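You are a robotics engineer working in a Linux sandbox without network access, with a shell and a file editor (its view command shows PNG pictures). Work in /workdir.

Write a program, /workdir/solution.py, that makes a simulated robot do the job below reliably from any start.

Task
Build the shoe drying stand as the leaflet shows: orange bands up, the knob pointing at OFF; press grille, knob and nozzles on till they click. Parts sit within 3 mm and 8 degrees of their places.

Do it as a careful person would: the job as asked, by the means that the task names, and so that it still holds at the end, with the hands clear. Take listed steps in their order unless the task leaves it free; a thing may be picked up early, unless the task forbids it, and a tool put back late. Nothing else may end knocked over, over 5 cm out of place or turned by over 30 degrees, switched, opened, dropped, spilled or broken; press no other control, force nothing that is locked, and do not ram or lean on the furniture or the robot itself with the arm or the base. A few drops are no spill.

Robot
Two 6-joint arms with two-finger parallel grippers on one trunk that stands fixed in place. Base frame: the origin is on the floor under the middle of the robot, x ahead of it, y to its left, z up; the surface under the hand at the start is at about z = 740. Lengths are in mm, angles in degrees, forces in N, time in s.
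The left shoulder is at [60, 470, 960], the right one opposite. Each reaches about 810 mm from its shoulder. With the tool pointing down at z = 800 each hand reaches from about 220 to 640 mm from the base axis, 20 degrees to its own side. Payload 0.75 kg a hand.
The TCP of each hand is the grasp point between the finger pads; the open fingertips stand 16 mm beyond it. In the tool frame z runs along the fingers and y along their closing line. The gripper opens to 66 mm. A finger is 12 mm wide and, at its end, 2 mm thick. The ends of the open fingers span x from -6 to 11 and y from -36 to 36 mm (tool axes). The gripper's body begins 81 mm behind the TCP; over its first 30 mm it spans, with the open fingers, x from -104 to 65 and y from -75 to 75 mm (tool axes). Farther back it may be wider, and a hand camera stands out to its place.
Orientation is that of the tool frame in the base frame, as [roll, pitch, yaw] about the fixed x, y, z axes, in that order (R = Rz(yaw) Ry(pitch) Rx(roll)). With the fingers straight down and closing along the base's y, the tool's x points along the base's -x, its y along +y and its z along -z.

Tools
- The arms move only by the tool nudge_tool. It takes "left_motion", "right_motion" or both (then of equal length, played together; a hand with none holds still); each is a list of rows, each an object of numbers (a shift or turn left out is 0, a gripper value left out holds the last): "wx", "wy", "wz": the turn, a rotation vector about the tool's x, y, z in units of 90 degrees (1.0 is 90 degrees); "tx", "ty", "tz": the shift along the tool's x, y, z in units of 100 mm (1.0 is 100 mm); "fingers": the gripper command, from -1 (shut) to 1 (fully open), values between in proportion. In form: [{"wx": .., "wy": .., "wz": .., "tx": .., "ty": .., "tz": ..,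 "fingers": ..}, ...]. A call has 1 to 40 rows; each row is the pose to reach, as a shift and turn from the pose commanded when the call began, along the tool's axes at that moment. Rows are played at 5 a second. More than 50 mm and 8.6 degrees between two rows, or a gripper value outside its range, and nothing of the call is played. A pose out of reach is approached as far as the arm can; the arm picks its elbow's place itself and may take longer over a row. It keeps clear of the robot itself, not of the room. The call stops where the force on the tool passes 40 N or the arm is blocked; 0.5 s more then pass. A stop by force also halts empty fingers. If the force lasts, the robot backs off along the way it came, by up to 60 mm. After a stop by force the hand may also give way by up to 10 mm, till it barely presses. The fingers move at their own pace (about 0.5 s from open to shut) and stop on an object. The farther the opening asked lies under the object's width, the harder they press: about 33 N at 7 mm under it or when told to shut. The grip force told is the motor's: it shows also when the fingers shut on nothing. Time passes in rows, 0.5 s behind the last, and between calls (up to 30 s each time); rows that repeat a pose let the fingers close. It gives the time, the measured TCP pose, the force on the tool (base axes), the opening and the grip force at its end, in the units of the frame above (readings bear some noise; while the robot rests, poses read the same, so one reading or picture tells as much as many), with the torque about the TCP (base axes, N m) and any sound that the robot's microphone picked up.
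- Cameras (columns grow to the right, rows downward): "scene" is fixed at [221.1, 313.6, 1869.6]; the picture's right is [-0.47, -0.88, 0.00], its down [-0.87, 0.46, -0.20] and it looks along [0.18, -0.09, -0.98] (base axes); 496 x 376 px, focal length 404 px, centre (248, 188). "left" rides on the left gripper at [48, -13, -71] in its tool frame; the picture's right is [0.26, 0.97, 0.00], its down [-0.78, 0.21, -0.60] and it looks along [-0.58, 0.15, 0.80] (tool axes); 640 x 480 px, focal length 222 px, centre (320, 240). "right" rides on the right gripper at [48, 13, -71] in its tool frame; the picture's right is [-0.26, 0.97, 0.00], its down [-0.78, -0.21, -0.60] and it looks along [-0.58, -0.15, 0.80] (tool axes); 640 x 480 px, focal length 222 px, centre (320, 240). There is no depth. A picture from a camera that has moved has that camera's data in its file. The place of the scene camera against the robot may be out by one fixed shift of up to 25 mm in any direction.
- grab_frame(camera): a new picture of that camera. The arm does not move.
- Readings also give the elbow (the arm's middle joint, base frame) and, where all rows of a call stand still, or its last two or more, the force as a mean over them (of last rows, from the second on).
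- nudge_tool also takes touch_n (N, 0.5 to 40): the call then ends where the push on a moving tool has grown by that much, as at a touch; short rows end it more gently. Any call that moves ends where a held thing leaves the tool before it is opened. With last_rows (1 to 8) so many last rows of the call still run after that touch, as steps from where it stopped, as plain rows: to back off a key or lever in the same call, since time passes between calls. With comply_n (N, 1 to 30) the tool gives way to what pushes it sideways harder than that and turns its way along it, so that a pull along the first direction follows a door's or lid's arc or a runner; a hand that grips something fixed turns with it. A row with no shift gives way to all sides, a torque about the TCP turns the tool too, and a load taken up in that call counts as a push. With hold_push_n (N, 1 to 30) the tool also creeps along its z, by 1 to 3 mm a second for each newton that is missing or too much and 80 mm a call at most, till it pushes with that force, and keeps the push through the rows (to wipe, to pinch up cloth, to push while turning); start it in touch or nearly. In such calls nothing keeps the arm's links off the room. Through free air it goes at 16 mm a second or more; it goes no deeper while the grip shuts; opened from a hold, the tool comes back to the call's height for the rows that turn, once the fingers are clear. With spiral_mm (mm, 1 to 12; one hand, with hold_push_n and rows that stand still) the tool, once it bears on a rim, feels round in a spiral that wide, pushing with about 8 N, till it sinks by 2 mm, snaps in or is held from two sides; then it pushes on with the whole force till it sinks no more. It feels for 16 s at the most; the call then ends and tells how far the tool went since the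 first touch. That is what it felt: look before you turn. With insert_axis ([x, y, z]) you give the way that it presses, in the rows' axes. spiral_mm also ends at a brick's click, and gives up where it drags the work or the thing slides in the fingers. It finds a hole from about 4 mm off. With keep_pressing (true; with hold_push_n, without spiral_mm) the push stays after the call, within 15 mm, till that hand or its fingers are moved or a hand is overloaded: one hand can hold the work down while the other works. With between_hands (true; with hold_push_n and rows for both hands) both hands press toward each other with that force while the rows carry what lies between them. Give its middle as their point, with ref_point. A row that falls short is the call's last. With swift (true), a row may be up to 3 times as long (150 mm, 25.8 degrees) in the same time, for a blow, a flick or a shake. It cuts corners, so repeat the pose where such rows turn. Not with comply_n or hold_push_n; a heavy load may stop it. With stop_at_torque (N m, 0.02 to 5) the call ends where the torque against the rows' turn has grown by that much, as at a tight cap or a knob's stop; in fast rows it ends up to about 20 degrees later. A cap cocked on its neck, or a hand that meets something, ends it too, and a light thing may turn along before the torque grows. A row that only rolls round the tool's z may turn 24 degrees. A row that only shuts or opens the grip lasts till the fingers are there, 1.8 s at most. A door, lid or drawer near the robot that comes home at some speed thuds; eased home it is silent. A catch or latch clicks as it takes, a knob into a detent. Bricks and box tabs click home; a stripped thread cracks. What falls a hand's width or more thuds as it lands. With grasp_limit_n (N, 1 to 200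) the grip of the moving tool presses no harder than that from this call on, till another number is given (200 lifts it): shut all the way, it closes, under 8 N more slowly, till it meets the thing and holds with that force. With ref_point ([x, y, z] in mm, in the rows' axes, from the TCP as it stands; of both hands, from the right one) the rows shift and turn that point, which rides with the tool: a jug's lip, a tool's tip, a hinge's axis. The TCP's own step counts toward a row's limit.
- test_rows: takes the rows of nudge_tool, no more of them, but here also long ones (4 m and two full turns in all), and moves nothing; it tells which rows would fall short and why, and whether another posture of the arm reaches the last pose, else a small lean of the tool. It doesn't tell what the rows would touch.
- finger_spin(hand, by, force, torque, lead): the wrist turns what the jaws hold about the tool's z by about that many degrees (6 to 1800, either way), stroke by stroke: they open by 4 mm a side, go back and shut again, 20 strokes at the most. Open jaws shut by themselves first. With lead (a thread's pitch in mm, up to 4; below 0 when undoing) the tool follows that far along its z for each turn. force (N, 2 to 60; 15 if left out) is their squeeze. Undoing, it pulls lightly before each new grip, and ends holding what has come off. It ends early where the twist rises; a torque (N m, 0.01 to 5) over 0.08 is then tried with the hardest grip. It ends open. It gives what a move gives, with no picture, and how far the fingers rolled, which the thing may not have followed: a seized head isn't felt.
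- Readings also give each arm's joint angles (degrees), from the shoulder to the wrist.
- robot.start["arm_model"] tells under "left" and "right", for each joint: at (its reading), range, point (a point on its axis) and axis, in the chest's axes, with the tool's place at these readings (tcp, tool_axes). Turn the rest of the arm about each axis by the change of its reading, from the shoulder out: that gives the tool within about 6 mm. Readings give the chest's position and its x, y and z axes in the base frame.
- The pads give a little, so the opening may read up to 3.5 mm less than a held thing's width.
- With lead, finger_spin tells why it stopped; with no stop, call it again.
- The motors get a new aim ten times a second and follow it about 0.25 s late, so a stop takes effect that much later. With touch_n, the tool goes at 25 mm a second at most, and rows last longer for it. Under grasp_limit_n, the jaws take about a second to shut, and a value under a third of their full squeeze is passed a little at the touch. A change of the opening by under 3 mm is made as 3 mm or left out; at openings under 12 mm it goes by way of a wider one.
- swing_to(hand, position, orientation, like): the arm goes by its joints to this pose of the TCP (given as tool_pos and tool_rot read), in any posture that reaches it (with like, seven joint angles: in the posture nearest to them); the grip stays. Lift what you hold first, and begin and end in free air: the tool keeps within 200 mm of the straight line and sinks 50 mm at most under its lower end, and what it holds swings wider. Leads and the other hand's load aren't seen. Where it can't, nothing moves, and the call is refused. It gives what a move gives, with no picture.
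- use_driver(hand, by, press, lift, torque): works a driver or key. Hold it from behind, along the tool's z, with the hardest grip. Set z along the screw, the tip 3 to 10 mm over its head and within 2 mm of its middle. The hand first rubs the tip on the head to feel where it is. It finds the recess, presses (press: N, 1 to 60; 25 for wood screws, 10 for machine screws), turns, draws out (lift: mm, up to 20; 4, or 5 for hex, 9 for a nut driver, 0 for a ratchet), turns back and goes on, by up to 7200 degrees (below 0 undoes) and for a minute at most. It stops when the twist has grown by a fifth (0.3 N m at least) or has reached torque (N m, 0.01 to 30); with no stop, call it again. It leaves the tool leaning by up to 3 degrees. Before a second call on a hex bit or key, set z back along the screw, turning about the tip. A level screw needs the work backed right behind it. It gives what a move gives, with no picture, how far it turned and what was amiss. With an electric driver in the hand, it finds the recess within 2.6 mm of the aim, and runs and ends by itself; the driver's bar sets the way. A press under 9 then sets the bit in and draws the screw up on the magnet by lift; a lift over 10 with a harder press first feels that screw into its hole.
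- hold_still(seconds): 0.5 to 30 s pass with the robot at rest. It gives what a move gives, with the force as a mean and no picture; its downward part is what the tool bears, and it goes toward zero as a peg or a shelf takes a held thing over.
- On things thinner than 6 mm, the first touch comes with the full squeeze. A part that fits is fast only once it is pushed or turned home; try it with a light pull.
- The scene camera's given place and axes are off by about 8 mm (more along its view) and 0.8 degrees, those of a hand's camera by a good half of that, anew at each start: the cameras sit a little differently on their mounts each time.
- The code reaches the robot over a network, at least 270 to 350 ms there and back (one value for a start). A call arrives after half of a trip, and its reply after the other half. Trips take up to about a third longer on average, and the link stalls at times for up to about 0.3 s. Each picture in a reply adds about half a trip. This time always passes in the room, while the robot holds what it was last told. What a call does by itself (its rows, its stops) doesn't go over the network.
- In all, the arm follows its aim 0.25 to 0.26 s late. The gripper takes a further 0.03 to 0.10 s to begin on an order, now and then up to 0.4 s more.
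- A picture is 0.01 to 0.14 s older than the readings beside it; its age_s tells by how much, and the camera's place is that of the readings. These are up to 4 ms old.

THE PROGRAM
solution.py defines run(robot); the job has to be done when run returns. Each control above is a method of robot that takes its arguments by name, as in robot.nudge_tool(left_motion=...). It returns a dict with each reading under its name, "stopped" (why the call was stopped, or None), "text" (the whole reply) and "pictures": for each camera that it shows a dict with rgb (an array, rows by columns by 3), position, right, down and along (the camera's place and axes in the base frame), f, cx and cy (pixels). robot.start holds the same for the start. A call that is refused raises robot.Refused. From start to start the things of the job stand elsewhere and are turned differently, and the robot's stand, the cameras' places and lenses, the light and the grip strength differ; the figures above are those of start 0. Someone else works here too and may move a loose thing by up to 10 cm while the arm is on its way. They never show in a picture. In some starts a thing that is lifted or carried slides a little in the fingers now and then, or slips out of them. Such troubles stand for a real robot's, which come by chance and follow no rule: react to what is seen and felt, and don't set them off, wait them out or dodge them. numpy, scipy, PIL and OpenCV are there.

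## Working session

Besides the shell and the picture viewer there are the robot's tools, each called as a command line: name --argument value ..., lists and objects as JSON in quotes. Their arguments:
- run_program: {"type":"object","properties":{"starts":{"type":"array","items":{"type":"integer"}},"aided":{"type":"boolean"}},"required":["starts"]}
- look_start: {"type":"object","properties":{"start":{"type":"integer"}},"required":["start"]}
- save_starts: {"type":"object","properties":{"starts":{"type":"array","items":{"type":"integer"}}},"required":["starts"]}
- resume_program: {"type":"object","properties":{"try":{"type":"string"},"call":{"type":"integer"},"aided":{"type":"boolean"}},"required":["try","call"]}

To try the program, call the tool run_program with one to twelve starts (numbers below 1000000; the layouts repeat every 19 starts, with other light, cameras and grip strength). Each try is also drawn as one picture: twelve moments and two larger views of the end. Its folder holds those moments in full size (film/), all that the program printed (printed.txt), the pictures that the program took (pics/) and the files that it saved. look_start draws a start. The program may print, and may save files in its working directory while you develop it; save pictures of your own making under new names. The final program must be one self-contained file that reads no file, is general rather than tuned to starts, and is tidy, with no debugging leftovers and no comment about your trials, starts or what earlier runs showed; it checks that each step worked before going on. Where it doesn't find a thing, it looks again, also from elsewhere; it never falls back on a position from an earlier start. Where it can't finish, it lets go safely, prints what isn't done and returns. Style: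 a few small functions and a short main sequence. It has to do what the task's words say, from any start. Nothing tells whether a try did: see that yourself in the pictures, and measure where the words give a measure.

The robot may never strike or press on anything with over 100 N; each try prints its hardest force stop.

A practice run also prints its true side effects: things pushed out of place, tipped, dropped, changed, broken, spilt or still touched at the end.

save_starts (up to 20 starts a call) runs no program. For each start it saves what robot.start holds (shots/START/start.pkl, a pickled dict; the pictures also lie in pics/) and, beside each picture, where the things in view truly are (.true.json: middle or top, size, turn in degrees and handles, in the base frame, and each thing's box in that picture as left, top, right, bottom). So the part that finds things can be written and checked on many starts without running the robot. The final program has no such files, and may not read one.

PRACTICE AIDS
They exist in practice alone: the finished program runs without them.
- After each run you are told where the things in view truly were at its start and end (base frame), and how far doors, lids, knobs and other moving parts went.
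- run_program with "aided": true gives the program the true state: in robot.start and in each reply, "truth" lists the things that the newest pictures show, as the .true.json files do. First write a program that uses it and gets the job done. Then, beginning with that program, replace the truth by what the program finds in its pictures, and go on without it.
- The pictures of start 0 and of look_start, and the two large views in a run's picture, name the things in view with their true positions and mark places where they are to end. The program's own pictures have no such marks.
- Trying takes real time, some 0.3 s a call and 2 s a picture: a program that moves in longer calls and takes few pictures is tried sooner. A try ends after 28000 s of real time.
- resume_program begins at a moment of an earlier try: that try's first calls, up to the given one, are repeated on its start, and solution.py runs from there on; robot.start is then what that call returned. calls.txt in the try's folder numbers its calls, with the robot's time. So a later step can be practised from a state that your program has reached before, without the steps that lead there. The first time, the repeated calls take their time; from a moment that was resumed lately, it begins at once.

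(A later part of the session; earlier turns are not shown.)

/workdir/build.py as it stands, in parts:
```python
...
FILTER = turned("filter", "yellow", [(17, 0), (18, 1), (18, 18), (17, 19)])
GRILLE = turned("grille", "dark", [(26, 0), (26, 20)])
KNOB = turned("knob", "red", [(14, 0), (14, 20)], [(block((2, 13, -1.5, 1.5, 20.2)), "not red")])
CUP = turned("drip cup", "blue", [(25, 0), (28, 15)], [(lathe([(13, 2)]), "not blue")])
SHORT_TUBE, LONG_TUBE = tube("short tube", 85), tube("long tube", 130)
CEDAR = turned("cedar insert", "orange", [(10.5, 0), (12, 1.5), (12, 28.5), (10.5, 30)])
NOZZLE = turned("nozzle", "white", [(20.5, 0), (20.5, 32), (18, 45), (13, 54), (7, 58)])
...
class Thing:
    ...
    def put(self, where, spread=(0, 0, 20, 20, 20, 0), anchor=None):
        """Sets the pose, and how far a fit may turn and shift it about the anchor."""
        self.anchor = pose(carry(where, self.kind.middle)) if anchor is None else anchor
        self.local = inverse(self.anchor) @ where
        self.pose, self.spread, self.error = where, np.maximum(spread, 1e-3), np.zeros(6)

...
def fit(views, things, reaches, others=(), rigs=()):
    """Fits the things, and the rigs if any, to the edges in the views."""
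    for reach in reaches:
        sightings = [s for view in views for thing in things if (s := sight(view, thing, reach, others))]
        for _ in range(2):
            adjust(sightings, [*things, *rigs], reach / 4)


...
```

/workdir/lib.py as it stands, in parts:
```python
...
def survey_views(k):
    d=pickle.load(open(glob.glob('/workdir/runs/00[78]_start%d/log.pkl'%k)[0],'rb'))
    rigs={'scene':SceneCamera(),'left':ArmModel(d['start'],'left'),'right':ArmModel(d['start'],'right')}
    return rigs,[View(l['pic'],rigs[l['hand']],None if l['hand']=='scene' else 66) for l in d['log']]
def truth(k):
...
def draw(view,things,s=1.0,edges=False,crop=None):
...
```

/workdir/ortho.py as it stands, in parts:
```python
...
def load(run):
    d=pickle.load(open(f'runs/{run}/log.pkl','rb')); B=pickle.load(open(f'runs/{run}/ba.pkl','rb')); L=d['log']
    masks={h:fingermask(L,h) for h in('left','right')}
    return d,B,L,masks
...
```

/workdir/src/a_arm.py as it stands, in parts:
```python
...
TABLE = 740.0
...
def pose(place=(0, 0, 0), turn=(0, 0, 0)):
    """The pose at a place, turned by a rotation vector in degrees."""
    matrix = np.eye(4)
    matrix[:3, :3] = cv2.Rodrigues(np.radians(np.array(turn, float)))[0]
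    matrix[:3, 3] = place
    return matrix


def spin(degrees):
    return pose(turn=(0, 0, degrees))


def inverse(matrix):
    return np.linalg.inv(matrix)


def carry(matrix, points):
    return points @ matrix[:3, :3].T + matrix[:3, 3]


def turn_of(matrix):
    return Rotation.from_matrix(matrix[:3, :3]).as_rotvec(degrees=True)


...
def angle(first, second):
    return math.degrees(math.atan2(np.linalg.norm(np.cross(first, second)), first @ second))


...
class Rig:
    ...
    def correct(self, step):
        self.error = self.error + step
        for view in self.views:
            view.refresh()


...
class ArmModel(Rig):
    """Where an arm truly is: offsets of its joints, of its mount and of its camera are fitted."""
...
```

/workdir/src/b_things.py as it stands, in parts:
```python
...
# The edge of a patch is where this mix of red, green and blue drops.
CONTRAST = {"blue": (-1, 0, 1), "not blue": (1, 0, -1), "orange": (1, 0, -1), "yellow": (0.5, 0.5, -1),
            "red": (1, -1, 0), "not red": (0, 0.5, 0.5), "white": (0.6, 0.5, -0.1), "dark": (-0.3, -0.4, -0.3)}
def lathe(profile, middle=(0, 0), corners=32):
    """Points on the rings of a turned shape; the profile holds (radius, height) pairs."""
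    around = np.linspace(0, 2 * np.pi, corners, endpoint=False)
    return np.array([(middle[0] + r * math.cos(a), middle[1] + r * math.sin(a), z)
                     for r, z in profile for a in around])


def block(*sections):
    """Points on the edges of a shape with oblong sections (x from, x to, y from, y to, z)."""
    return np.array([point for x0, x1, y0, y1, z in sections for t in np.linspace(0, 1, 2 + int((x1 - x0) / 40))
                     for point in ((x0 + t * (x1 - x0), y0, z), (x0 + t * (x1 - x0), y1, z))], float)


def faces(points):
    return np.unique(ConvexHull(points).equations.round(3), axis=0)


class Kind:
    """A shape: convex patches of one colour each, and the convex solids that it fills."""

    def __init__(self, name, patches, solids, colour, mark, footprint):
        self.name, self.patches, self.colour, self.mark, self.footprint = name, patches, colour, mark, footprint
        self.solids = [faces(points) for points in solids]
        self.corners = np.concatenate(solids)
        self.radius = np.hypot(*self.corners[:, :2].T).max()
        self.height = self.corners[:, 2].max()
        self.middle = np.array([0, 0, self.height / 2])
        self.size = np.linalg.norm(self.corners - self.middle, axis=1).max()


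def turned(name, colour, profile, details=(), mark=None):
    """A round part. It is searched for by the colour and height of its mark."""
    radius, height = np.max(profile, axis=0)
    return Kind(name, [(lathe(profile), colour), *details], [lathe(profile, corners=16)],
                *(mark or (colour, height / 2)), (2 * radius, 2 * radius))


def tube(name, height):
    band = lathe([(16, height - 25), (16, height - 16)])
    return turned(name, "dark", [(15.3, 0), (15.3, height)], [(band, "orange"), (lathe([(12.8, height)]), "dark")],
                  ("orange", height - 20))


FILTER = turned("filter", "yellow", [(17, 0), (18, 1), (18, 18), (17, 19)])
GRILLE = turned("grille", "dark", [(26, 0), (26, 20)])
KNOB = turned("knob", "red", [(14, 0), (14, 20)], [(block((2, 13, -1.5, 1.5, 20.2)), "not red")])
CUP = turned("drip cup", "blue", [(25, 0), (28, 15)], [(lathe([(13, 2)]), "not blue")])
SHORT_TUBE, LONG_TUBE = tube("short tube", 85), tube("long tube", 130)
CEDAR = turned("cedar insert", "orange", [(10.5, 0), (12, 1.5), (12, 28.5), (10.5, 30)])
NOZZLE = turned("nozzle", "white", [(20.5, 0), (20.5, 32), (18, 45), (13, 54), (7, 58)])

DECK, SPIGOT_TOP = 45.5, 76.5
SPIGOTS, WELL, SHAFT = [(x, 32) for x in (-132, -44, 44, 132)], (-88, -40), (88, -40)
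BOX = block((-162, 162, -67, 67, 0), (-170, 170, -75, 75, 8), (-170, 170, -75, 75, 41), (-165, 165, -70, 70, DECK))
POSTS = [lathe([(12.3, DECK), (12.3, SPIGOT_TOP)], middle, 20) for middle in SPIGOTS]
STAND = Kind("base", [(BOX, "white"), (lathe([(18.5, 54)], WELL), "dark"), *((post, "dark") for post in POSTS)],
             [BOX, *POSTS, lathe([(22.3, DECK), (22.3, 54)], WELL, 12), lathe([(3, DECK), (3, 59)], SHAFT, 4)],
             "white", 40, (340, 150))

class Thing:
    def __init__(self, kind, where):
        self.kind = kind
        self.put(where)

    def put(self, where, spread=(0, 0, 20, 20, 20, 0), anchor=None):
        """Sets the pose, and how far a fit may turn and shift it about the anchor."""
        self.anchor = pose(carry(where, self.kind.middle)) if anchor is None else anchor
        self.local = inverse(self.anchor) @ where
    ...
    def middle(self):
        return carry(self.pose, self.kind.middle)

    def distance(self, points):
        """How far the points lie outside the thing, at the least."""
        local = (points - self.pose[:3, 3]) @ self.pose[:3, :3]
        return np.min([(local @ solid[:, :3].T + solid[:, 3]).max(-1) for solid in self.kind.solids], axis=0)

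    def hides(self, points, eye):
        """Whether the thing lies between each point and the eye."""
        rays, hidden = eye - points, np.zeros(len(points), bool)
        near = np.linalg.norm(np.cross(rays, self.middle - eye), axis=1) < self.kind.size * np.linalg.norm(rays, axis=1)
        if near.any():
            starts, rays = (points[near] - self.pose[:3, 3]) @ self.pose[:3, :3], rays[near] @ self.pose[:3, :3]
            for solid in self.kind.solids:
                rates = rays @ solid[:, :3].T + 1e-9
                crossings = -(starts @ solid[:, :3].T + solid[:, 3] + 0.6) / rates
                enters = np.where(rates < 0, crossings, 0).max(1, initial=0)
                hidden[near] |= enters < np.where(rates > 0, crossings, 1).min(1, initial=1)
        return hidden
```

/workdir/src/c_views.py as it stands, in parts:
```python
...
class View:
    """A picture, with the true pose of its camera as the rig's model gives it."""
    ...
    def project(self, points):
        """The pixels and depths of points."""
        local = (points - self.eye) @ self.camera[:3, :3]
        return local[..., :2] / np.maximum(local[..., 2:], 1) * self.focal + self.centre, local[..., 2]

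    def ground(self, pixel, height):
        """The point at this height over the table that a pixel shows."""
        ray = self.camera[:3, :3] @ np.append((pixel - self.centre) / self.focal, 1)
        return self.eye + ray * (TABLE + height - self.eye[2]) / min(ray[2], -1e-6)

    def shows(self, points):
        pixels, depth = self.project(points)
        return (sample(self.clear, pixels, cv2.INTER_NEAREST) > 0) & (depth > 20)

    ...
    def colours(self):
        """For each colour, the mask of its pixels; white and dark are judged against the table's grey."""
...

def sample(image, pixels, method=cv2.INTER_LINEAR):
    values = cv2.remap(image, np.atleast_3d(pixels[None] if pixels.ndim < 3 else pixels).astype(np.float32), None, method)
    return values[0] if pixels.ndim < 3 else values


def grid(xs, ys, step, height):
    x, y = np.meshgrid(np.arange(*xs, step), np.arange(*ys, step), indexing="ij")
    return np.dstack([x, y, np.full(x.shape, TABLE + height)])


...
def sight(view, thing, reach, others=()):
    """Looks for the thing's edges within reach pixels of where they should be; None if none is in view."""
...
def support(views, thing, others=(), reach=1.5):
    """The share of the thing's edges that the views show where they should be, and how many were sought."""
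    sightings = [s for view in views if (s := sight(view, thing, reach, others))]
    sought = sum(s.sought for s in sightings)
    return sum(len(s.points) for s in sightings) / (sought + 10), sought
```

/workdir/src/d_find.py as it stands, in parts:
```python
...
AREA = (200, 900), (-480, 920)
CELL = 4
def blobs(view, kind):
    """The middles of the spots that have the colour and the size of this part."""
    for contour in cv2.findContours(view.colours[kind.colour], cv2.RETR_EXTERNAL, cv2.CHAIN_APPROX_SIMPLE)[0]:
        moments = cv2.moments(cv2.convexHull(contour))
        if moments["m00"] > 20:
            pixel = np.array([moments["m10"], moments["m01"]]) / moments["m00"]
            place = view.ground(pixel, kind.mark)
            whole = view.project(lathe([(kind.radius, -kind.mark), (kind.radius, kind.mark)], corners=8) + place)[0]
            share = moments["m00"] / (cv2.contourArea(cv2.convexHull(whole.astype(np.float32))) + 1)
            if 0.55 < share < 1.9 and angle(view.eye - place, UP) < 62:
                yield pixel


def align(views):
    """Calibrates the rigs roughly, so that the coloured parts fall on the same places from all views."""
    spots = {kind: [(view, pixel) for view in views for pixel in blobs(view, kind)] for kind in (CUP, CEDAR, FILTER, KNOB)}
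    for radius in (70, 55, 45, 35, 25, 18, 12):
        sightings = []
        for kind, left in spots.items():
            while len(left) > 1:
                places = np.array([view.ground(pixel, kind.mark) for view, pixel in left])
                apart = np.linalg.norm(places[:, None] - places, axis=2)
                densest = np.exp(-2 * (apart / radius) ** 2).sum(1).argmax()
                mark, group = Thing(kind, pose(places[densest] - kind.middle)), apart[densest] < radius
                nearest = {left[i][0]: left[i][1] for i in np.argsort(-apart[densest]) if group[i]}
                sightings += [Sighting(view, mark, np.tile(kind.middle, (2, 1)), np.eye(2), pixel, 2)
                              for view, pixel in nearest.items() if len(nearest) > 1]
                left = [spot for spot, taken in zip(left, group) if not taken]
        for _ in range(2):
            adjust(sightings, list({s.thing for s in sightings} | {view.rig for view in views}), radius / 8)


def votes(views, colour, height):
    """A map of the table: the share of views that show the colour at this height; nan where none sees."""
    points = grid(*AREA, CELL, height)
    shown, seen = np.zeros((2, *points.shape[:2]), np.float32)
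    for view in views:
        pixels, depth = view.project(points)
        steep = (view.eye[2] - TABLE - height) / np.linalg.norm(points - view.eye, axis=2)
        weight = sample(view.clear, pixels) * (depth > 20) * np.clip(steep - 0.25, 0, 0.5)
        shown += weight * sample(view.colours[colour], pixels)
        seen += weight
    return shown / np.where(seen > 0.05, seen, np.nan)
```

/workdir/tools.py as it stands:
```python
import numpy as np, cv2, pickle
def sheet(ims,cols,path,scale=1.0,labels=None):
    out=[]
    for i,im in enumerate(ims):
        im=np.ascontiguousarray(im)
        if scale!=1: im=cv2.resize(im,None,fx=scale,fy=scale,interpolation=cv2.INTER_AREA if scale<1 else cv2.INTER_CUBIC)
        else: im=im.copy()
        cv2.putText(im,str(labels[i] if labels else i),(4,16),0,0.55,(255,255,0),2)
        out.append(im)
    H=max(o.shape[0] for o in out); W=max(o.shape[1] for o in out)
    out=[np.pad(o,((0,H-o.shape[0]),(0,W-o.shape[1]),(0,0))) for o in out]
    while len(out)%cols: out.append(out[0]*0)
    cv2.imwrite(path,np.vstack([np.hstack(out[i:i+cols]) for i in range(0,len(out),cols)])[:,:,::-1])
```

View /workdir/v/a.png

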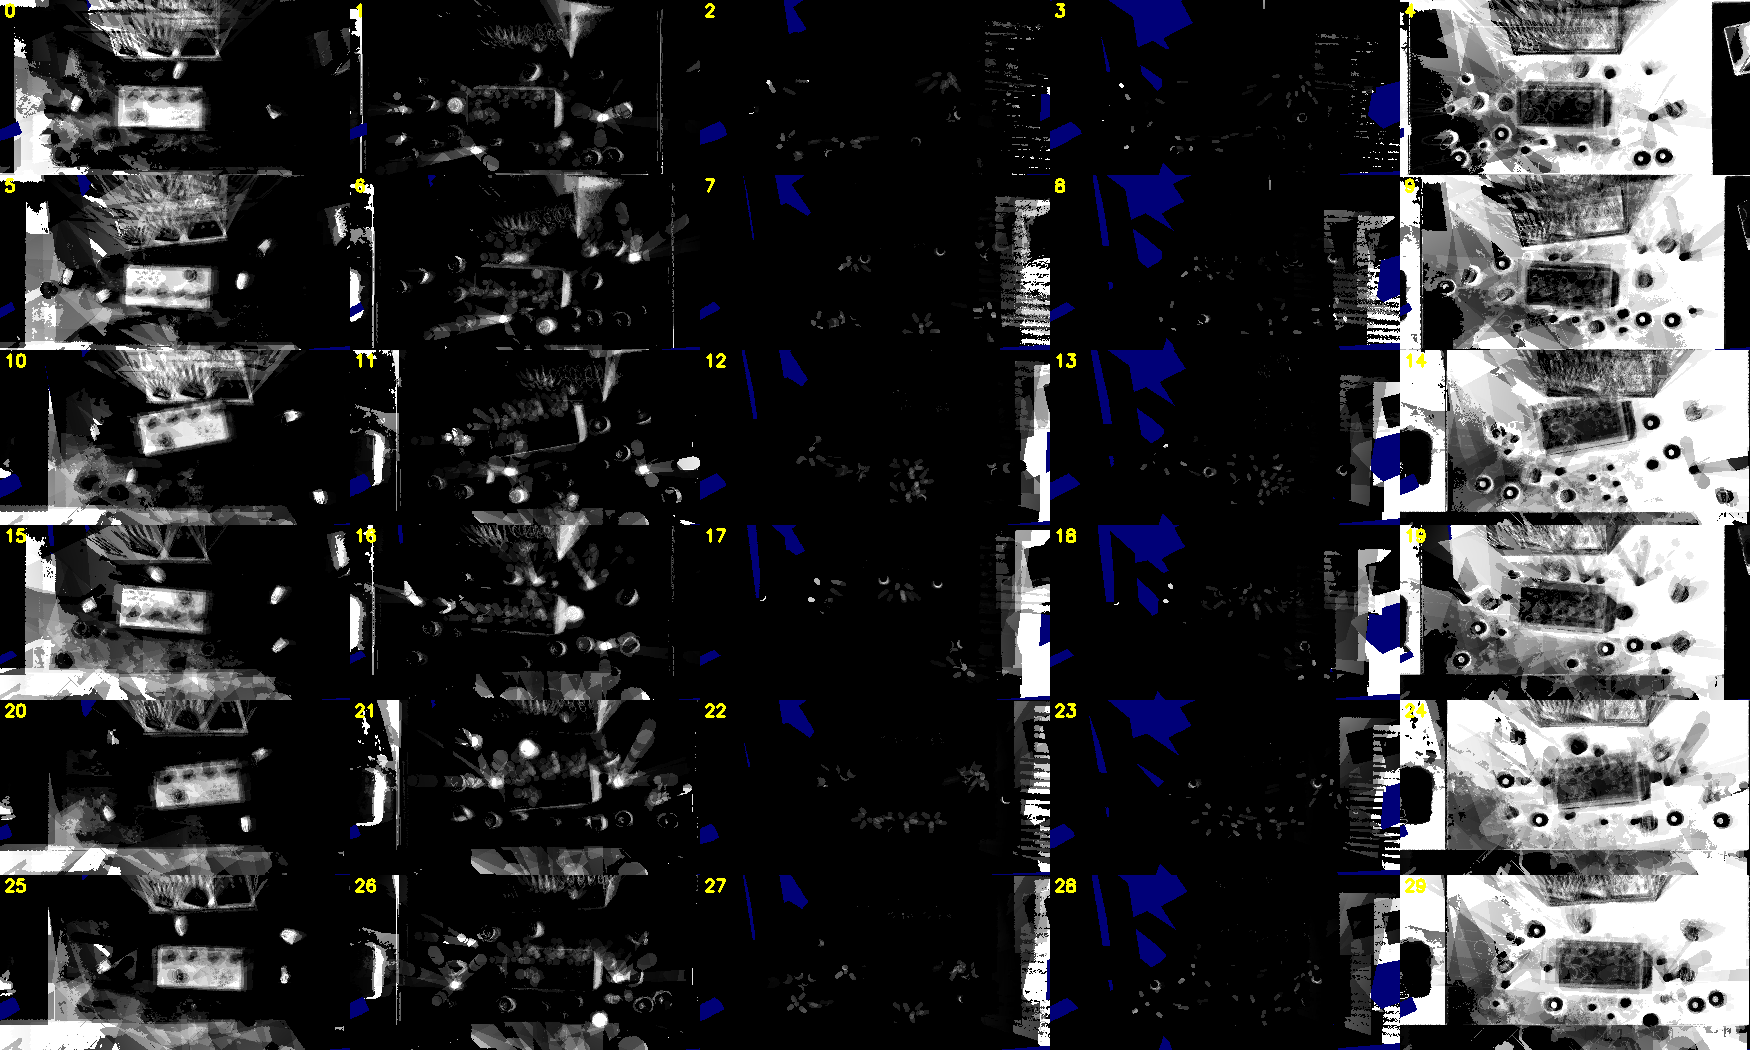

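```bash
cd /workdir; python - <<'EOF'
s=open('src/c_views.py').read()
a=s.index('        vivid = '); b=s.index('\n\ndef sample')
s=s[:a]+'''        vivid, lightness = (saturation > 0.48) & (value > 30), np.log((value + 1) / grey)
        masks = {"blue": vivid & (abs(hue - 215) < 22), "orange": vivid & (abs(hue - 22) < 10),
                 "yellow": vivid & (abs(hue - 50) < 12), "red": vivid & (abs(hue - 183) > 171),
                 "white": np.clip(0.3 + lightness, 0, 1) * (saturation < 0.3), "dark": np.clip(-0.8 * lightness, 0, 1) * ~vivid}
        return {colour: np.uint8(255 * mask * self.clear) for colour, mask in masks.items()}
'''+s[b:]
open('src/c_views.py','w').write(s)
s=open('src/d_find.py').read()
s=s.replace("sample(view.colours[colour], pixels)","sample(view.colours[colour], pixels) / 255")
open('src/d_find.py','w').write(s)
EOF
cat > t3.py <<'EOF'
from lib import *
from ortho import grid as gridlines
def load90(k):
    d=pickle.load(open(f'runs/004_start{k}/log.pkl','rb')); st=pickle.load(open(f'shots/{k}/start.pkl','rb'))
    cal=pickle.load(open('truecal.pkl','rb'))[k]
    rigs={h:ArmModel(st,h) for h in('left','right')}
    for h in rigs: rigs[h].correct(cal[h])
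    return rigs,[View(l['pic'],rigs[l['hand']],66) for l in d['log']]
def ortho(V,P,n=10):
    sc=[]
    for v in V:
        U,z=v.project(P); m=(sample(v.clear,U,cv2.INTER_NEAREST)==0)|(z<20)
        if m.mean()<.3:
            im=sample(v.rgb,U,cv2.INTER_CUBIC).astype(float); im[m]=np.nan; sc.append((np.linalg.norm(P.reshape(-1,3).mean(0)-v.eye),im))
    sc.sort(key=lambda a:a[0]); return np.clip(np.nan_to_num(np.nanmedian([s[1] for s in sc[:n]],axis=0)),0,255).astype(np.uint8)
if __name__=='__main__':
    cal=pickle.load(open('truecal.pkl','rb')); ims=[]
    for k in (0,5,10,12,13,16):
        rigs,V=survey_views(k)
        for h in rigs: rigs[h].correct(cal[k][h])
        P=grid((150,1000),(-520,950),2,0)[::-1,::-1]
        ims.append(gridlines(ortho(V,P,19),P[0,:,1],P[:,0,0],100))
    sheet(ims,2,'v/a.png')
EOF
python t3.py 2>/dev/null
```

```text
(no output)
```

View /workdir/v/a.png

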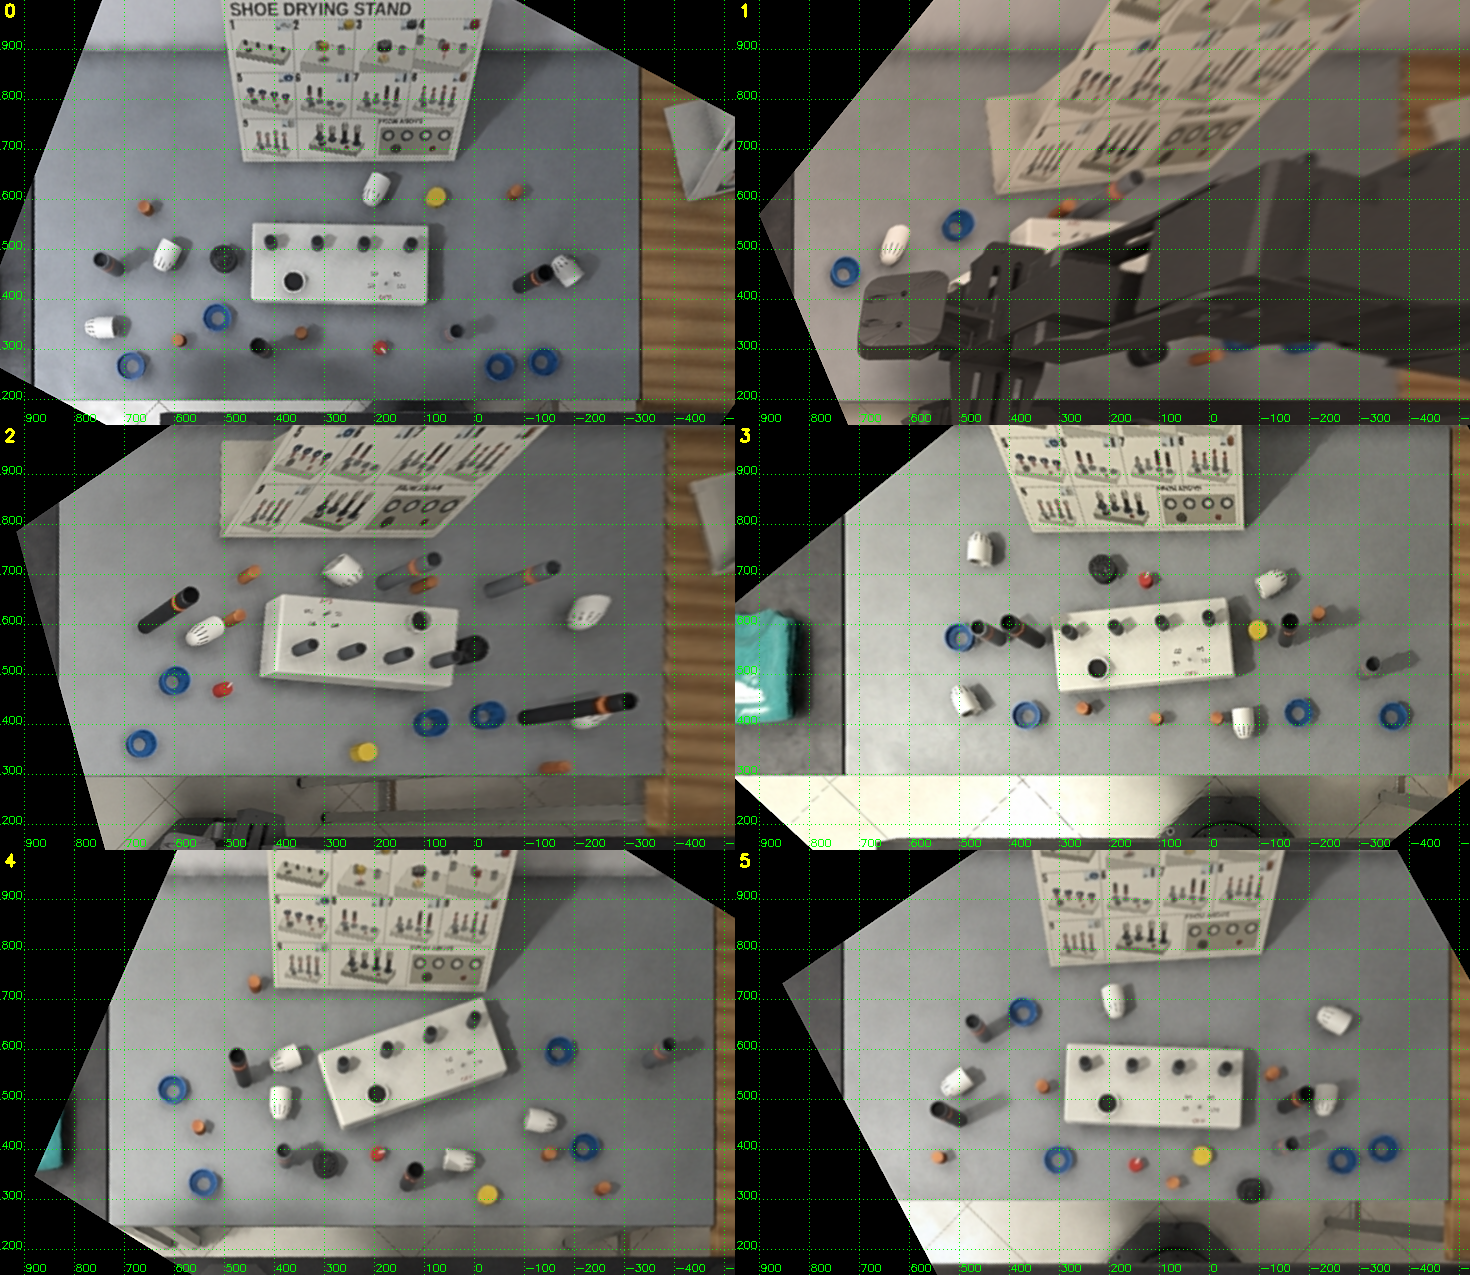

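```bash
cd /workdir; cat > t4.py <<'EOF'
from t3 import *
rigs,V=load90(0); T=truth(0)
for t in T: t.put(t.pose,(0,0,3,.7,.7,0))
fit(V,T,(4,3,2,2),T,list(rigs.values()))
pickle.dump({h:r.error for h,r in rigs.items()},open('cal0.pkl','wb'))
sheetk=Kind('leaflet',[(block((-210,210,0,1,0),(-210,210,0,1,150),(-210,210,0,1,297)),'orange')],[block((-210,210,0,1,0),(-210,210,0,1,297))],'white',10,(420,40))
best=[]
for tilt in (15,20,25,30,35):
    L=Thing(sheetk,pose((677,250,TABLE),(0,0,-90))@pose(turn=(-tilt,0,0))); L.put(L.pose,(5,0,3,10,10,2),pose((677,250,TABLE),(0,0,-90)))
    fit(V,[L],(10,8,5,3,2),T); print(tilt,L.error,support(V,L,T)); best.append((support(V,L,T)[0],L))
L=max(best,key=lambda b:b[0])[1]
G=Thing(GRILLE,pose((478,495,TABLE))); K=Thing(KNOB,pose((305,190,TABLE)))
for t in(G,K): fit(V,[t],(10,8,5,3,2),T); print(t.pose[:3,3],support(V,t,T))
ims=[]
xs=np.arange(-240,240,1.); zs=np.arange(330,-20,-1.); X,Z=np.meshgrid(xs,zs)
ims.append(gridlines(ortho(V,carry(L.pose,np.dstack([X,0*X,Z]))),xs,zs,50))
def crops(t,n=3,size=42,minang=35):
    c=[v for v in V if v.shows(carry(t.pose,t.kind.corners)).all() and angle(v.eye-t.middle,t.pose[:3,2])>minang]
    c.sort(key=lambda v:np.linalg.norm(v.eye-t.middle)); out=[]
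    for v in c[:n]:
        d=t.middle-v.eye; d/=np.linalg.norm(d); r=np.cross(d,t.pose[:3,2]); r/=np.linalg.norm(r); u=np.cross(r,d)
        a=np.linspace(-size,size,350); A,B=np.meshgrid(a,-a); P=t.middle+A[...,None]*r+B[...,None]*u
        im=np.clip(sample(v.rgb,v.project(P)[0],cv2.INTER_CUBIC),0,255); im=((im/255)**.7*255).astype(np.uint8)
        for Q,col in t.kind.patches:
            W=carry(t.pose,Q)-v.eye; W=W*(np.linalg.norm(t.middle-v.eye)/(W@d))[:,None]; U=np.c_[W@r,-W@u]/size*174.5+174.5
            cv2.polylines(im,[cv2.convexHull((U*16).astype(np.int32))],True,(0,255,0),1,cv2.LINE_AA,4)
        out.append(im)
    return out
ims+=crops(G,2)+crops(K,2,25)
for t in T:
    if t.kind is NOZZLE: ims+=crops(t,1,42,70)
ims+=crops([t for t in T if t.kind is SHORT_TUBE][0],1,55,50)
sheet(ims,4,'v/a.png')
EOF
python t4.py 2>&1 | grep -v -i warn
```

```text
15 [-13.67   0.    -0.15  -2.05  -3.38   2.72] (0.13614374568071874, 7225)
20 [-9.12  0.   -0.21 -2.11 -3.68  3.27] (0.13905531559147277, 7167)
25 [-4.38  0.   -0.21 -2.12 -3.89  3.5 ] (0.13766305856230918, 7196)
30 [ 0.6   0.   -0.21 -2.16 -3.87  3.43] (0.13649891774891776, 7382)
35 [ 5.04 -0.    0.03 -2.06 -4.2   2.84] (0.15887586499082051, 7071)
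[478.17 499.19 740.  ] (0.5818619582664526, 1236)
[302.18 190.17 740.  ] (0.246558197747184, 1588)
```

View /workdir/v/a.png

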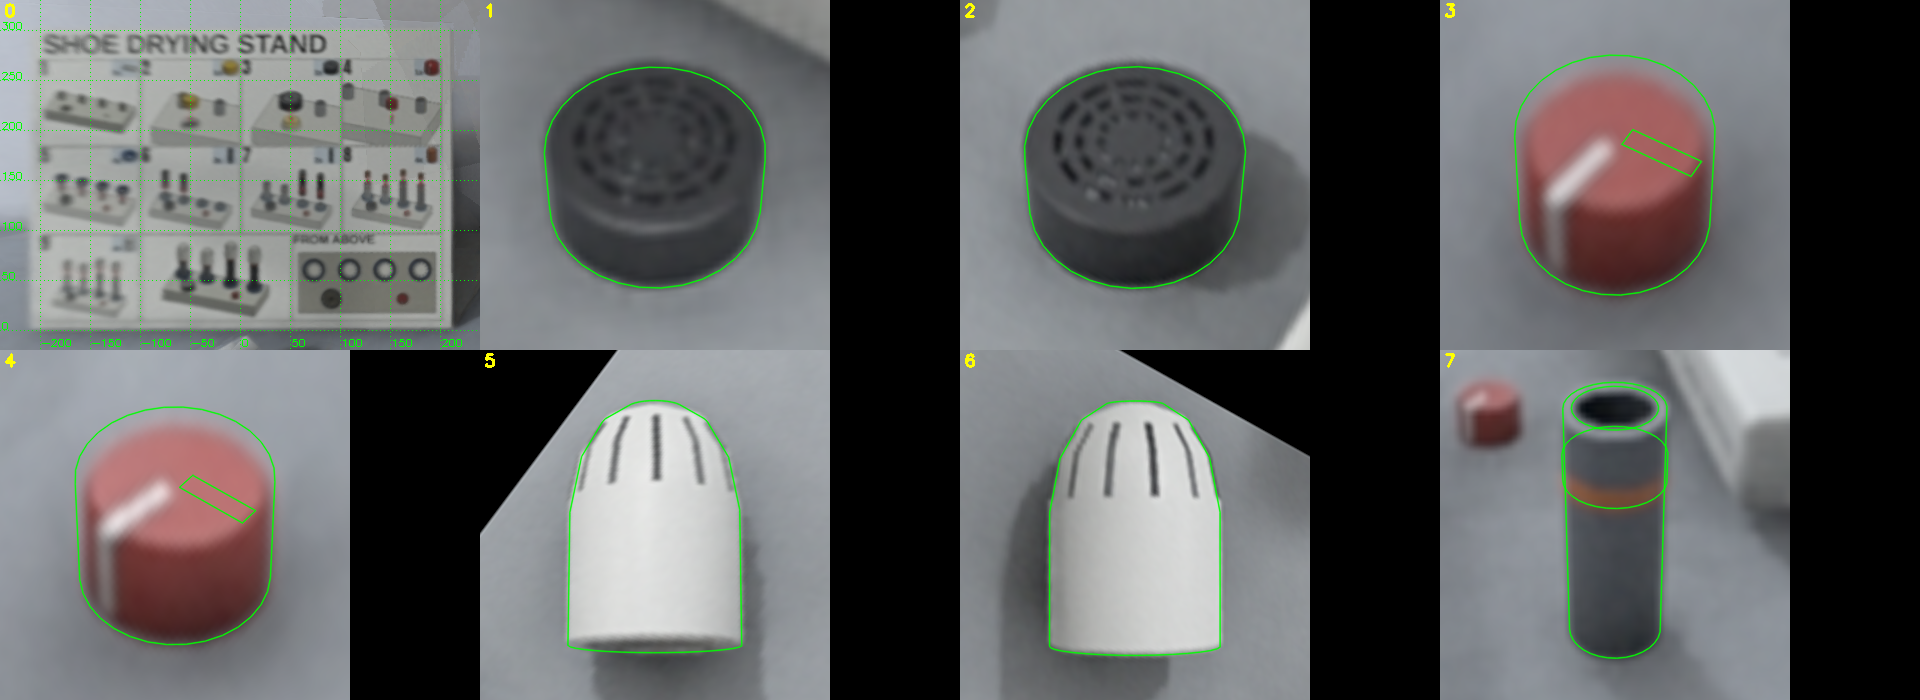

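```bash
cd /workdir; cat > t5.py <<'EOF'
from t3 import *
from scipy.optimize import minimize
rigs,V=load90(0); T=truth(0)
cal=pickle.load(open('cal0.pkl','rb'))
for h in rigs: rigs[h].correct(cal[h]-rigs[h].error)
G=Thing(GRILLE,pose((478.2,499.2,TABLE))); K=Thing(KNOB,pose((302,190,TABLE)))
mk={
 KNOB:(lambda p:turned('k','red',[(p[0],0),(p[1],p[2]-1),(p[1]-1,p[2])],[(block((p[3],p[4],-p[5],p[5],p[2]+.1)),'not red')]),[13.5,13,18,1,13,1.2]),
 GRILLE:(lambda p:turned('g','dark',[(p[0],0),(p[1],p[2]-1.5),(p[1]-1.5,p[2])]),[26,26,20]),
 NOZZLE:(lambda p:turned('n','white',[(p[0],0),(p[1],34),(p[2],44),(p[3],52),(p[4],57),(5,p[5])]),[20.5,20.5,18.5,14.5,9,58]),
 SHORT_TUBE:(lambda p:turned('t','dark',[(p[0],0),(p[1],p[2])],[(lathe([(p[3],p[4]),(p[3],p[5])]),'orange'),(lathe([(p[6],p[2])]),'dark')]),[15.3,15.3,85,15.5,60,68,12.5]),
 LONG_TUBE:(lambda p:turned('t','dark',[(p[0],0),(p[1],p[2])],[(lathe([(p[3],p[4]),(p[3],p[5])]),'orange'),(lathe([(p[6],p[2])]),'dark')]),[15.3,15.3,130,15.5,105,113,12.5]),
 CUP:(lambda p:turned('c','blue',[(p[0],0),(p[1],p[2])],[(lathe([(p[3],p[4])]),'not blue')]),[25,28,15,13,2]),
 CEDAR:(lambda p:turned('c','orange',[(p[0]-p[2],0),(p[0],p[2]),(p[0],p[1]-p[2]),(p[0]-p[2],p[1])]),[12,30,1.5]),
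 FILTER:(lambda p:turned('c','yellow',[(p[0]-p[2],0),(p[0],p[2]),(p[0],p[1]-p[2]),(p[0]-p[2],p[1])]),[18,19,1]),
}
K.kind=mk[KNOB][0](mk[KNOB][1]); best=[]
for yaw in range(0,360,15):
    K.put(pose((302,190,TABLE),(0,0,yaw))); fit(V,[K],(4,2),T); best.append((support(V,K,T)[0],yaw,K.pose))
print([(round(b[0],2),b[1]) for b in best]); K.put(max(best,key=lambda b:b[0])[2]); K.kind=KNOB
T+=[G,K]
for kind,(f,p) in mk.items():
    ts=[t for t in T if t.kind is kind]; p=np.array(p,float)
    near={t:sorted([v for v in V if v.shows(t.middle[None])[0]],key=lambda v:np.linalg.norm(v.eye-t.middle))[:12] for t in ts}
    for it in range(4):
        for t in ts: t.kind=f(p); t.put(t.pose); fit(near[t],[t],(3,2),T)
        S=[s for t in ts for v in near[t] if (s:=sight(v,t,2.5,T))]
        def res(q):
            k=f(q); out=[]
            for s,pid in zip(S,PID):
                r=np.zeros(len(s.points))
                for i,(P,c) in enumerate(k.patches):
                    U=s.view.project(carry(s.thing.pose,P))[0]
                    r[pid==i]=((s.normals@U.T).max(1)-(s.normals*s.pixels).sum(1))[pid==i]
                out.append(r)
            return np.r_[np.concatenate(out),(q-np.array(mk[kind][1]))*.3]
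        PID=[]
        for s in S:
            u=s.view.project(carry(s.thing.pose,s.points))[0]
            PID.append(np.argmin([abs((s.normals@s.view.project(carry(s.thing.pose,P))[0].T).max(1)-(s.normals*u).sum(1)) for P,c in s.thing.kind.patches],axis=0))
        from scipy.optimize import least_squares
        r=least_squares(res,p,loss='cauchy',f_scale=.4,diff_step=1e-2); p=r.x
    print(kind.name,p,np.median(abs(r.fun)).round(2),[round(support(near[t],t,T)[0],2) for t in ts])
EOF
python t5.py 2>&1 | grep -v -i warn
```

```text
[(0.48, 0), (0.47, 15), (0.49, 30), (0.48, 45), (0.48, 60), (0.49, 75), (0.49, 90), (0.51, 105), (0.48, 120), (0.49, 135), (0.49, 150), (0.49, 165), (0.51, 180), (0.55, 195), (0.61, 210), (0.62, 225), (0.62, 240), (0.55, 255), (0.52, 270), (0.52, 285), (0.52, 300), (0.5, 315), (0.49, 330), (0.47, 345)]
knob [13.67 12.91 18.64  1.72 14.06  1.57] 0.15 [0.67]
grille [25.75 26.04 23.7 ] 0.13 [0.76]
nozzle [20.16 20.79 17.94 14.14  6.46 57.54] 0.26 [0.5, 0.7]
short tube [15.76 15.6  85.3  16.77 61.04 67.63 12.69] 0.22 [0.55, 0.61]
long tube [ 15.82  15.54 129.97  16.49 105.17 113.09  12.81] 0.24 [0.6, 0.63]
drip cup [24.47 28.26 14.91 13.    2.  ] 0.14 [0.68, 0.64, 0.59, 0.64]
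cedar insert [11.79 30.25  1.49] 0.14 [0.64, 0.69, 0.61, 0.69]
filter [18.   18.84  1.06] 0.14 [0.64]
```

```bash
cd /workdir; python - <<'EOF'
s=open('src/b_things.py').read()
a=s.index('class Kind:'); b=s.index('class Thing:')
s=s[:a]+'''class Kind:
    """A shape: convex patches of one colour each, and the convex solids that it fills."""

    def __init__(self, name, patches, solids, opaque=True):
        self.name, self.patches, self.opaque, self.colour = name, patches, opaque, patches[0][1]
        self.solids = [faces(points) for points in solids]
        self.corners = np.concatenate(solids)
        self.radius = np.hypot(*self.corners[:, :2].T).max()
        self.height = self.corners[:, 2].max()
        self.middle = np.array([0, 0, self.height / 2])
        self.size = np.linalg.norm(self.corners - self.middle, axis=1).max()


def turned(name, colour, profile, *details, opaque=True):
    return Kind(name, [(lathe(profile), colour), *details], [lathe(profile, corners=16)], opaque)


def tube(name, height):
    band, bore = lathe([(16.3, height - 24.5), (16.3, height - 17)]), lathe([(12.8, height)])
    return turned(name, "dark", [(15.6, 0), (15.6, height)], (band, "orange"), (bore, "dark"))


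FILTER = turned("filter", "yellow", [(17, 0), (18, 1), (18, 18), (17, 19)])
GRILLE = turned("grille", "dark", [(26, 0), (26, 22.3), (24.5, 23.8)])
KNOB = turned("knob", "red", [(13.6, 0), (13, 17.5), (12, 18.5)], (block((1.5, 13.5, -1.4, 1.4, 18.7)), "not red"))
CUP = turned("drip cup", "blue", [(24.5, 0), (28.2, 15)], (lathe([(13, 2)]), "not blue"), opaque=False)
SHORT_TUBE, LONG_TUBE = tube("short tube", 85), tube("long tube", 130)
CEDAR = turned("cedar insert", "orange", [(10.5, 0), (11.9, 1.5), (11.9, 28.5), (10.5, 30)])
NOZZLE = turned("nozzle", "white", [(20.4, 0), (20.6, 34), (18, 44), (14.1, 52), (6.5, 57), (3, 58)])

DECK, SPIGOT_TOP = 45.5, 76.5
SPIGOTS, WELL, SHAFT = [(x, 32) for x in (-132, -44, 44, 132)], (-88, -40), (88, -40)
BOX = block((-162, 162, -67, 67, 0), (-170, 170, -75, 75, 8), (-170, 170, -75, 75, 41), (-165, 165, -70, 70, DECK))
POSTS = [lathe([(12.3, DECK), (12.3, SPIGOT_TOP)], middle, 20) for middle in SPIGOTS]
STAND = Kind("base", [(BOX, "white"), (lathe([(18.5, 54)], WELL), "dark"), *((post, "dark") for post in POSTS)],
             [BOX, *POSTS, lathe([(22.3, DECK), (22.3, 54)], WELL, 12), lathe([(3, DECK), (3, 59)], SHAFT, 4)])
EASEL = block((-210, 210, 0, 190, 0), (-210, 210, 74, 170, 129), (-210, 210, 148, 150, 258))
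LEAFLET = Kind("leaflet", [(EASEL, "white")], [EASEL])


'''+s[b:]
s=s.replace("        if near.any():","        if self.kind.opaque and near.any():")
open('src/b_things.py','w').write(s)
s=open('src/d_find.py').read()
s=s.replace("place = view.ground(pixel, kind.mark)","place = view.ground(pixel, kind.height / 2)").replace("view.ground(pixel, kind.mark) for","view.ground(pixel, kind.height / 2) for")
s=s.replace("view.project(lathe([(kind.radius, -kind.mark), (kind.radius, kind.mark)], corners=8) + place)[0]","view.project(kind.corners - kind.middle + place)[0]")
s=s.replace("    return shown / np.where(seen > 0.05, seen, np.nan)","    return shown, seen")
s=s.replace('''"""A map of the table: the share of views that show the colour at this height; nan where none sees."""''','''"""Maps of the table: how much the views show the colour at this height, and how much they see there."""''')
s+='''

def peaks(maps, inside, around, count):
    """The places where the colour stands out most in a window against its surroundings, with the contrast."""
    means = []
    for window in (inside, around):
        shown, seen = (cv2.filter2D(image, -1, np.float32(window / window.sum())) for image in maps)
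        means.append((shown + 0.01 * (means or [0])[0]) / (seen + 0.01))
    contrast = means[0] - means[1]
    tops = np.argwhere((contrast == ndimage.maximum_filter(contrast, 7)) & (contrast > 0.04))
    tops = sorted(map(tuple, tops), key=lambda cell: -contrast[cell])[:count]
    return [(contrast[cell], np.append(np.multiply(cell, CELL) + np.array(AREA)[:, 0], TABLE)) for cell in tops]


def window(reach):
    """The offsets of the cells round a place."""
    side = np.arange(-(reach // CELL), reach // CELL + 1) * CELL
    return np.dstack(np.meshgrid(side, side, [0], indexing="ij"))


def nearest(views, point, count):
    return sorted((view for view in views if view.shows(point[None])[0]), key=lambda view: math.dist(view.eye, point))[:count]


def find_stand(views):
    maps, guesses = votes(views, "white", DECK - 10), []
    for yaw in range(0, 180, 4):
        outside = (abs(carry(spin(-yaw), window(210)))[..., :2] - (170, 75)).max(2)
        guesses += [(contrast, yaw, place) for contrast, place in peaks(maps, outside < 0, abs(outside - 12) < 12, 1)]
    _, yaw, place = max(guesses, key=lambda guess: guess[0])
    stands = [Thing(STAND, pose(place, (0, 0, yaw + half))) for half in (0, 180)]
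    for stand in stands:
        fit(views, [stand], (10, 7, 5, 3))
    return max(stands, key=lambda stand: support(views, stand, reach=3)[0])


def find_leaflet(views, stand):
    """Finds the lower edge of the leaflet, which faces the robot from behind the base."""
    (shown, seen), guesses = votes(views, "white", 2), []
    for yaw in range(-110, -69, 2):
        x, y, _ = carry(spin(-yaw), window(240)).transpose(2, 0, 1)
        inside = (abs(x) < 210) & (abs(y - 8) < 8)
        found = peaks((shown, seen), inside, (abs(x) < 235) & (abs(y) < 16) & ~inside, 6)
        guesses += [(contrast, yaw, place) for contrast, place in found if place[0] > stand.middle[0] + 60]
    _, yaw, place = max(guesses, key=lambda guess: guess[0])
    return Thing(LEAFLET, pose(place, (0, 0, yaw)))


def resting(kind, way):
    """The pose of a part that rests on the origin in this way."""
    height = kind.radius if way == "lying" else kind.height / 2
    return pose((0, 0, height), (0, {"upright": 0, "lying": 90, "upside down": 180}[way], 0)) @ pose(-kind.middle)


def candidates(views, kind, way, known, count):
    """Things of this kind that the views may show, each with its support."""
    rest = resting(kind, way)
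    apart = np.linalg.norm(window(kind.radius + 20), axis=2)
    middle = carry(rest, kind.middle)
    maps = votes(views, kind.colour, middle[2])
    for _, place in peaks(maps, apart <= kind.radius, abs(apart - kind.radius - 12) < 8, count):
        near = nearest(views, place + middle, 6)
        if near and all(thing.distance(place + middle) > 5 for thing in known):
            yaws = range(0, 360, 30) if way == "lying" or kind is KNOB else [0]
            guesses = [Thing(kind, pose(place, (0, 0, yaw)) @ rest) for yaw in yaws]
            for reaches, kept in (((9, 6), 3), ((4, 3, 2), 1)):
                for guess in guesses:
                    fit(near, [guess], reaches, known)
                guesses = sorted(guesses, key=lambda guess: -support(near, guess, known, reaches[-1])[0])[:kept]
            yield support(near, guesses[0], known)[0], guesses[0]
'''
open('src/d_find.py','w').write(s)
EOF
cat > t6.py <<'EOF'
from lib import *
for k in map(int,sys.argv[1:]):
    rigs,V=survey_views(k); t0=time.time(); align(V); T=truth(k)
    stand=find_stand(V); known=[stand]
    cs=[c for kind,n in ((CUP,4),(CEDAR,4),(FILTER,1),(KNOB,1)) for s,c in sorted(candidates(V,kind,'upright',known,n+3),key=lambda c:-c[0])[:n]]
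    fit(V,[stand]+cs,(8,6,4,3,2,2),[stand]+cs,list(rigs.values())); t1=time.time()
    V=V[1:]
    L=find_leaflet(V,stand); known.append(L); t2=time.time()
    tb=[t for t in T if t.kind is STAND][0]; print(k,'stand',stand.middle-tb.middle,turn_of(inverse(tb.pose)@stand.pose)[2].round(1),'leaflet',L.pose[:2,3],turn_of(L.pose)[2].round())
    for kind,n in ((CUP,4),(CEDAR,4),(FILTER,1),(KNOB,1),(GRILLE,1),(SHORT_TUBE,2),(LONG_TUBE,2),(NOZZLE,4)):
        C=sorted(candidates(V,kind,'lying' if kind is NOZZLE else 'upright',known,25),key=lambda c:-c[0])
        def tag(c):
            m=min(T,key=lambda t:math.dist(t.middle[:2],c.middle[:2])); d=math.dist(m.middle[:2],c.middle[:2])
            return '?' if d>25 else ('(%.0f)'%d if m.kind is kind else m.kind.name[:2])
        print('   %-12s'%kind.name,' '.join('%.2f%s'%(s,tag(c)) for s,c in C[:n+3]))
    print('   times %.1f %.1f %.1f'%(t1-t0,t2-t1,time.time()-t2))
EOF
(python t6.py 0 5 10 > o1.txt 2>&1 &  python t6.py 7 12 16 > o2.txt 2>&1; wait); cat o1.txt o2.txt
```

```text
0 stand [-1.38 -0.97  0.  ] 0.0 leaflet [676. 256.] -90.0
   drip cup     0.61(1) 0.54(3) 0.53(1) 0.49(3)
   cedar insert 0.67(1) 0.52(2) 0.50(2) 0.49(3) 0.11? 0.09? 0.09?
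   filter       0.63(2)
   knob         0.64?
   grille       0.79? 0.22? 0.19? 0.18?
   short tube   0.48(1) 0.31lo 0.29lo 0.20? 0.19?
   long tube    0.60(1) 0.55(2) 0.31sh 0.18sh 0.13?
   nozzle       0.67? 0.51(4) 0.38(3) 0.25? 0.25? 0.22? 0.21?
   times 3.3 0.4 6.2
5 stand [ 2.13 -2.72  0.  ] 0.1 leaflet [636. 220.] -84.0
   drip cup     0.62(2) 0.62(2) 0.54(4) 0.46(5)
   cedar insert 0.59(2) 0.57(3) 0.51(4) 0.28(3) 0.09? 0.08? 0.08?
   filter       0.57(2)
   knob         0.65?
   grille       0.23? 0.20? 0.17? 0.15?
   short tube   0.33lo 0.30lo 0.13? 0.10? 0.09?
   long tube    0.60(3) 0.52(3) 0.22sh 0.21sh 0.12?
   nozzle       0.65? 0.59? 0.40(2) 0.23? 0.21? 0.21? 0.19?
   times 3.5 0.4 5.3
10 stand [-6.6  7.6  0. ] 0.6 leaflet [768. 312.] -90.0
   drip cup     0.66(8) 0.55(13) 0.53(12) 0.53(7)
   cedar insert 0.63(10) 0.58(6) 0.54(12) 0.40(12) 0.15? 0.10? 0.09?
   filter       0.50(9)
   knob         0.56?
   grille       0.20? 0.19lo 0.15sh 0.15sh
   short tube   0.58(9) 0.45lo 0.27lo 0.21(14) 0.13?
   long tube    0.60(13) 0.59(6) 0.32sh 0.28no 0.16?
   nozzle       0.66(13) 0.64? 0.57? 0.43? 0.38? 0.34? 0.32(21)
   times 3.4 0.4 5.5
7 stand [-2.47  3.5   0.  ] 0.3 leaflet [716. 160.] -94.0
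   drip cup     0.68(4) 0.64(4) 0.53(5) 0.41(6)
   cedar insert 0.71(4) 0.68(4) 0.57(4) 0.38(5) 0.10? 0.10? 0.06?
   filter       0.49(4)
   knob         0.52?
   grille       0.59? 0.18? 0.18? 0.16?
   short tube   0.53(5) 0.34lo 0.32lo 0.18(10) 0.10?
   long tube    0.61(4) 0.43(5) 0.25sh 0.24sh 0.12?
   nozzle       0.57? 0.38? 0.36? 0.26(8) 0.24? 0.22? 0.20?
   times 3.3 0.4 6.0
12 stand [-0.41 -1.99  0.  ] -0.6 leaflet [788. 144.] -90.0
   drip cup     0.67(2) 0.55(2) 0.55(2) 0.53(3)
   cedar insert 0.67(2) 0.65(1) 0.63(3) 0.57(2) 0.12? 0.10? 0.10?
   filter       0.72(3)
   knob         0.62?
   grille       0.71? 0.37no 0.25dr 0.17?
   short tube   0.29lo 0.27lo 0.13? 0.09? 0.07?
   long tube    0.58(3) 0.53(3) 0.30sh 0.21sh 0.16?
   nozzle       0.66? 0.66? 0.51(2) 0.41? 0.39? 0.33? 0.31?
   times 3.7 0.4 6.4
16 stand [ 0.43 -4.67  0.  ] -0.6 leaflet [780. 104.] -88.0
   drip cup     0.62(4) 0.61(6) 0.54(5) 0.52(5)
   cedar insert 0.73(3) 0.65(5) 0.56(4) 0.55(5) 0.14? 0.13? 0.12?
   filter       0.72(3)
   knob         0.63?
   grille       0.70? 0.22dr 0.20? 0.19lo
   short tube   0.35lo 0.29lo 0.16(24) 0.14(7) 0.13?
   long tube    0.59(5) 0.58(5) 0.27sh 0.15? 0.13?
   nozzle       0.65? 0.62(6) 0.60? 0.45? 0.42(23) 0.36? 0.34?
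   times 3.5 0.4 6.3
```

```bash
cd /workdir; sed -i 's/    maps = votes(views, kind.colour, middle\[2\])/    maps = votes(views, kind.colour, middle[2] if way == "lying" else kind.height - 3)/' src/d_find.py
cat > t7.py <<'EOF'
from t3 import *
cal=pickle.load(open('truecal.pkl','rb')); ims=[]
for k in map(int,sys.argv[1:]):
    rigs,V=survey_views(k)
    for h in rigs: rigs[h].correct(cal[k][h])
    V=V[1:]; T=truth(k); stand=[t for t in T if t.kind is STAND][0]; known=[stand,find_leaflet(V,stand)]
    for kind,n in ((GRILLE,3),(SHORT_TUBE,4),(NOZZLE,6)):
        C=sorted(candidates(V,kind,'lying' if kind is NOZZLE else 'upright',known,25),key=lambda c:-c[0])
        for s,c in C[:n]:
            v=nearest(V,c.middle,1)
            im=np.zeros((140,140,3),np.uint8)
            if v:
                u,z=v[0].project(c.middle); r=max(20,int(60*222/z)); a=draw(v[0],[c],2); a=np.pad(a,((400,400),(400,400),(0,0)))
                x,y=int(u[0]*2+400),int(u[1]*2+400); r=min(r,190); im=cv2.resize(a[y-2*r:y+2*r,x-2*r:x+2*r],(140,140),interpolation=cv2.INTER_AREA)
            cv2.putText(im,'%.2f %d'%(s,len(nearest(V,c.middle,20))),(2,134),0,.5,(255,255,0),1); ims.append(im)
sheet(ims,13,'v/a.png',labels=['']*len(ims))
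EOF
python t7.py 0 5 10 7 12 16
```

```text
(no output)
```

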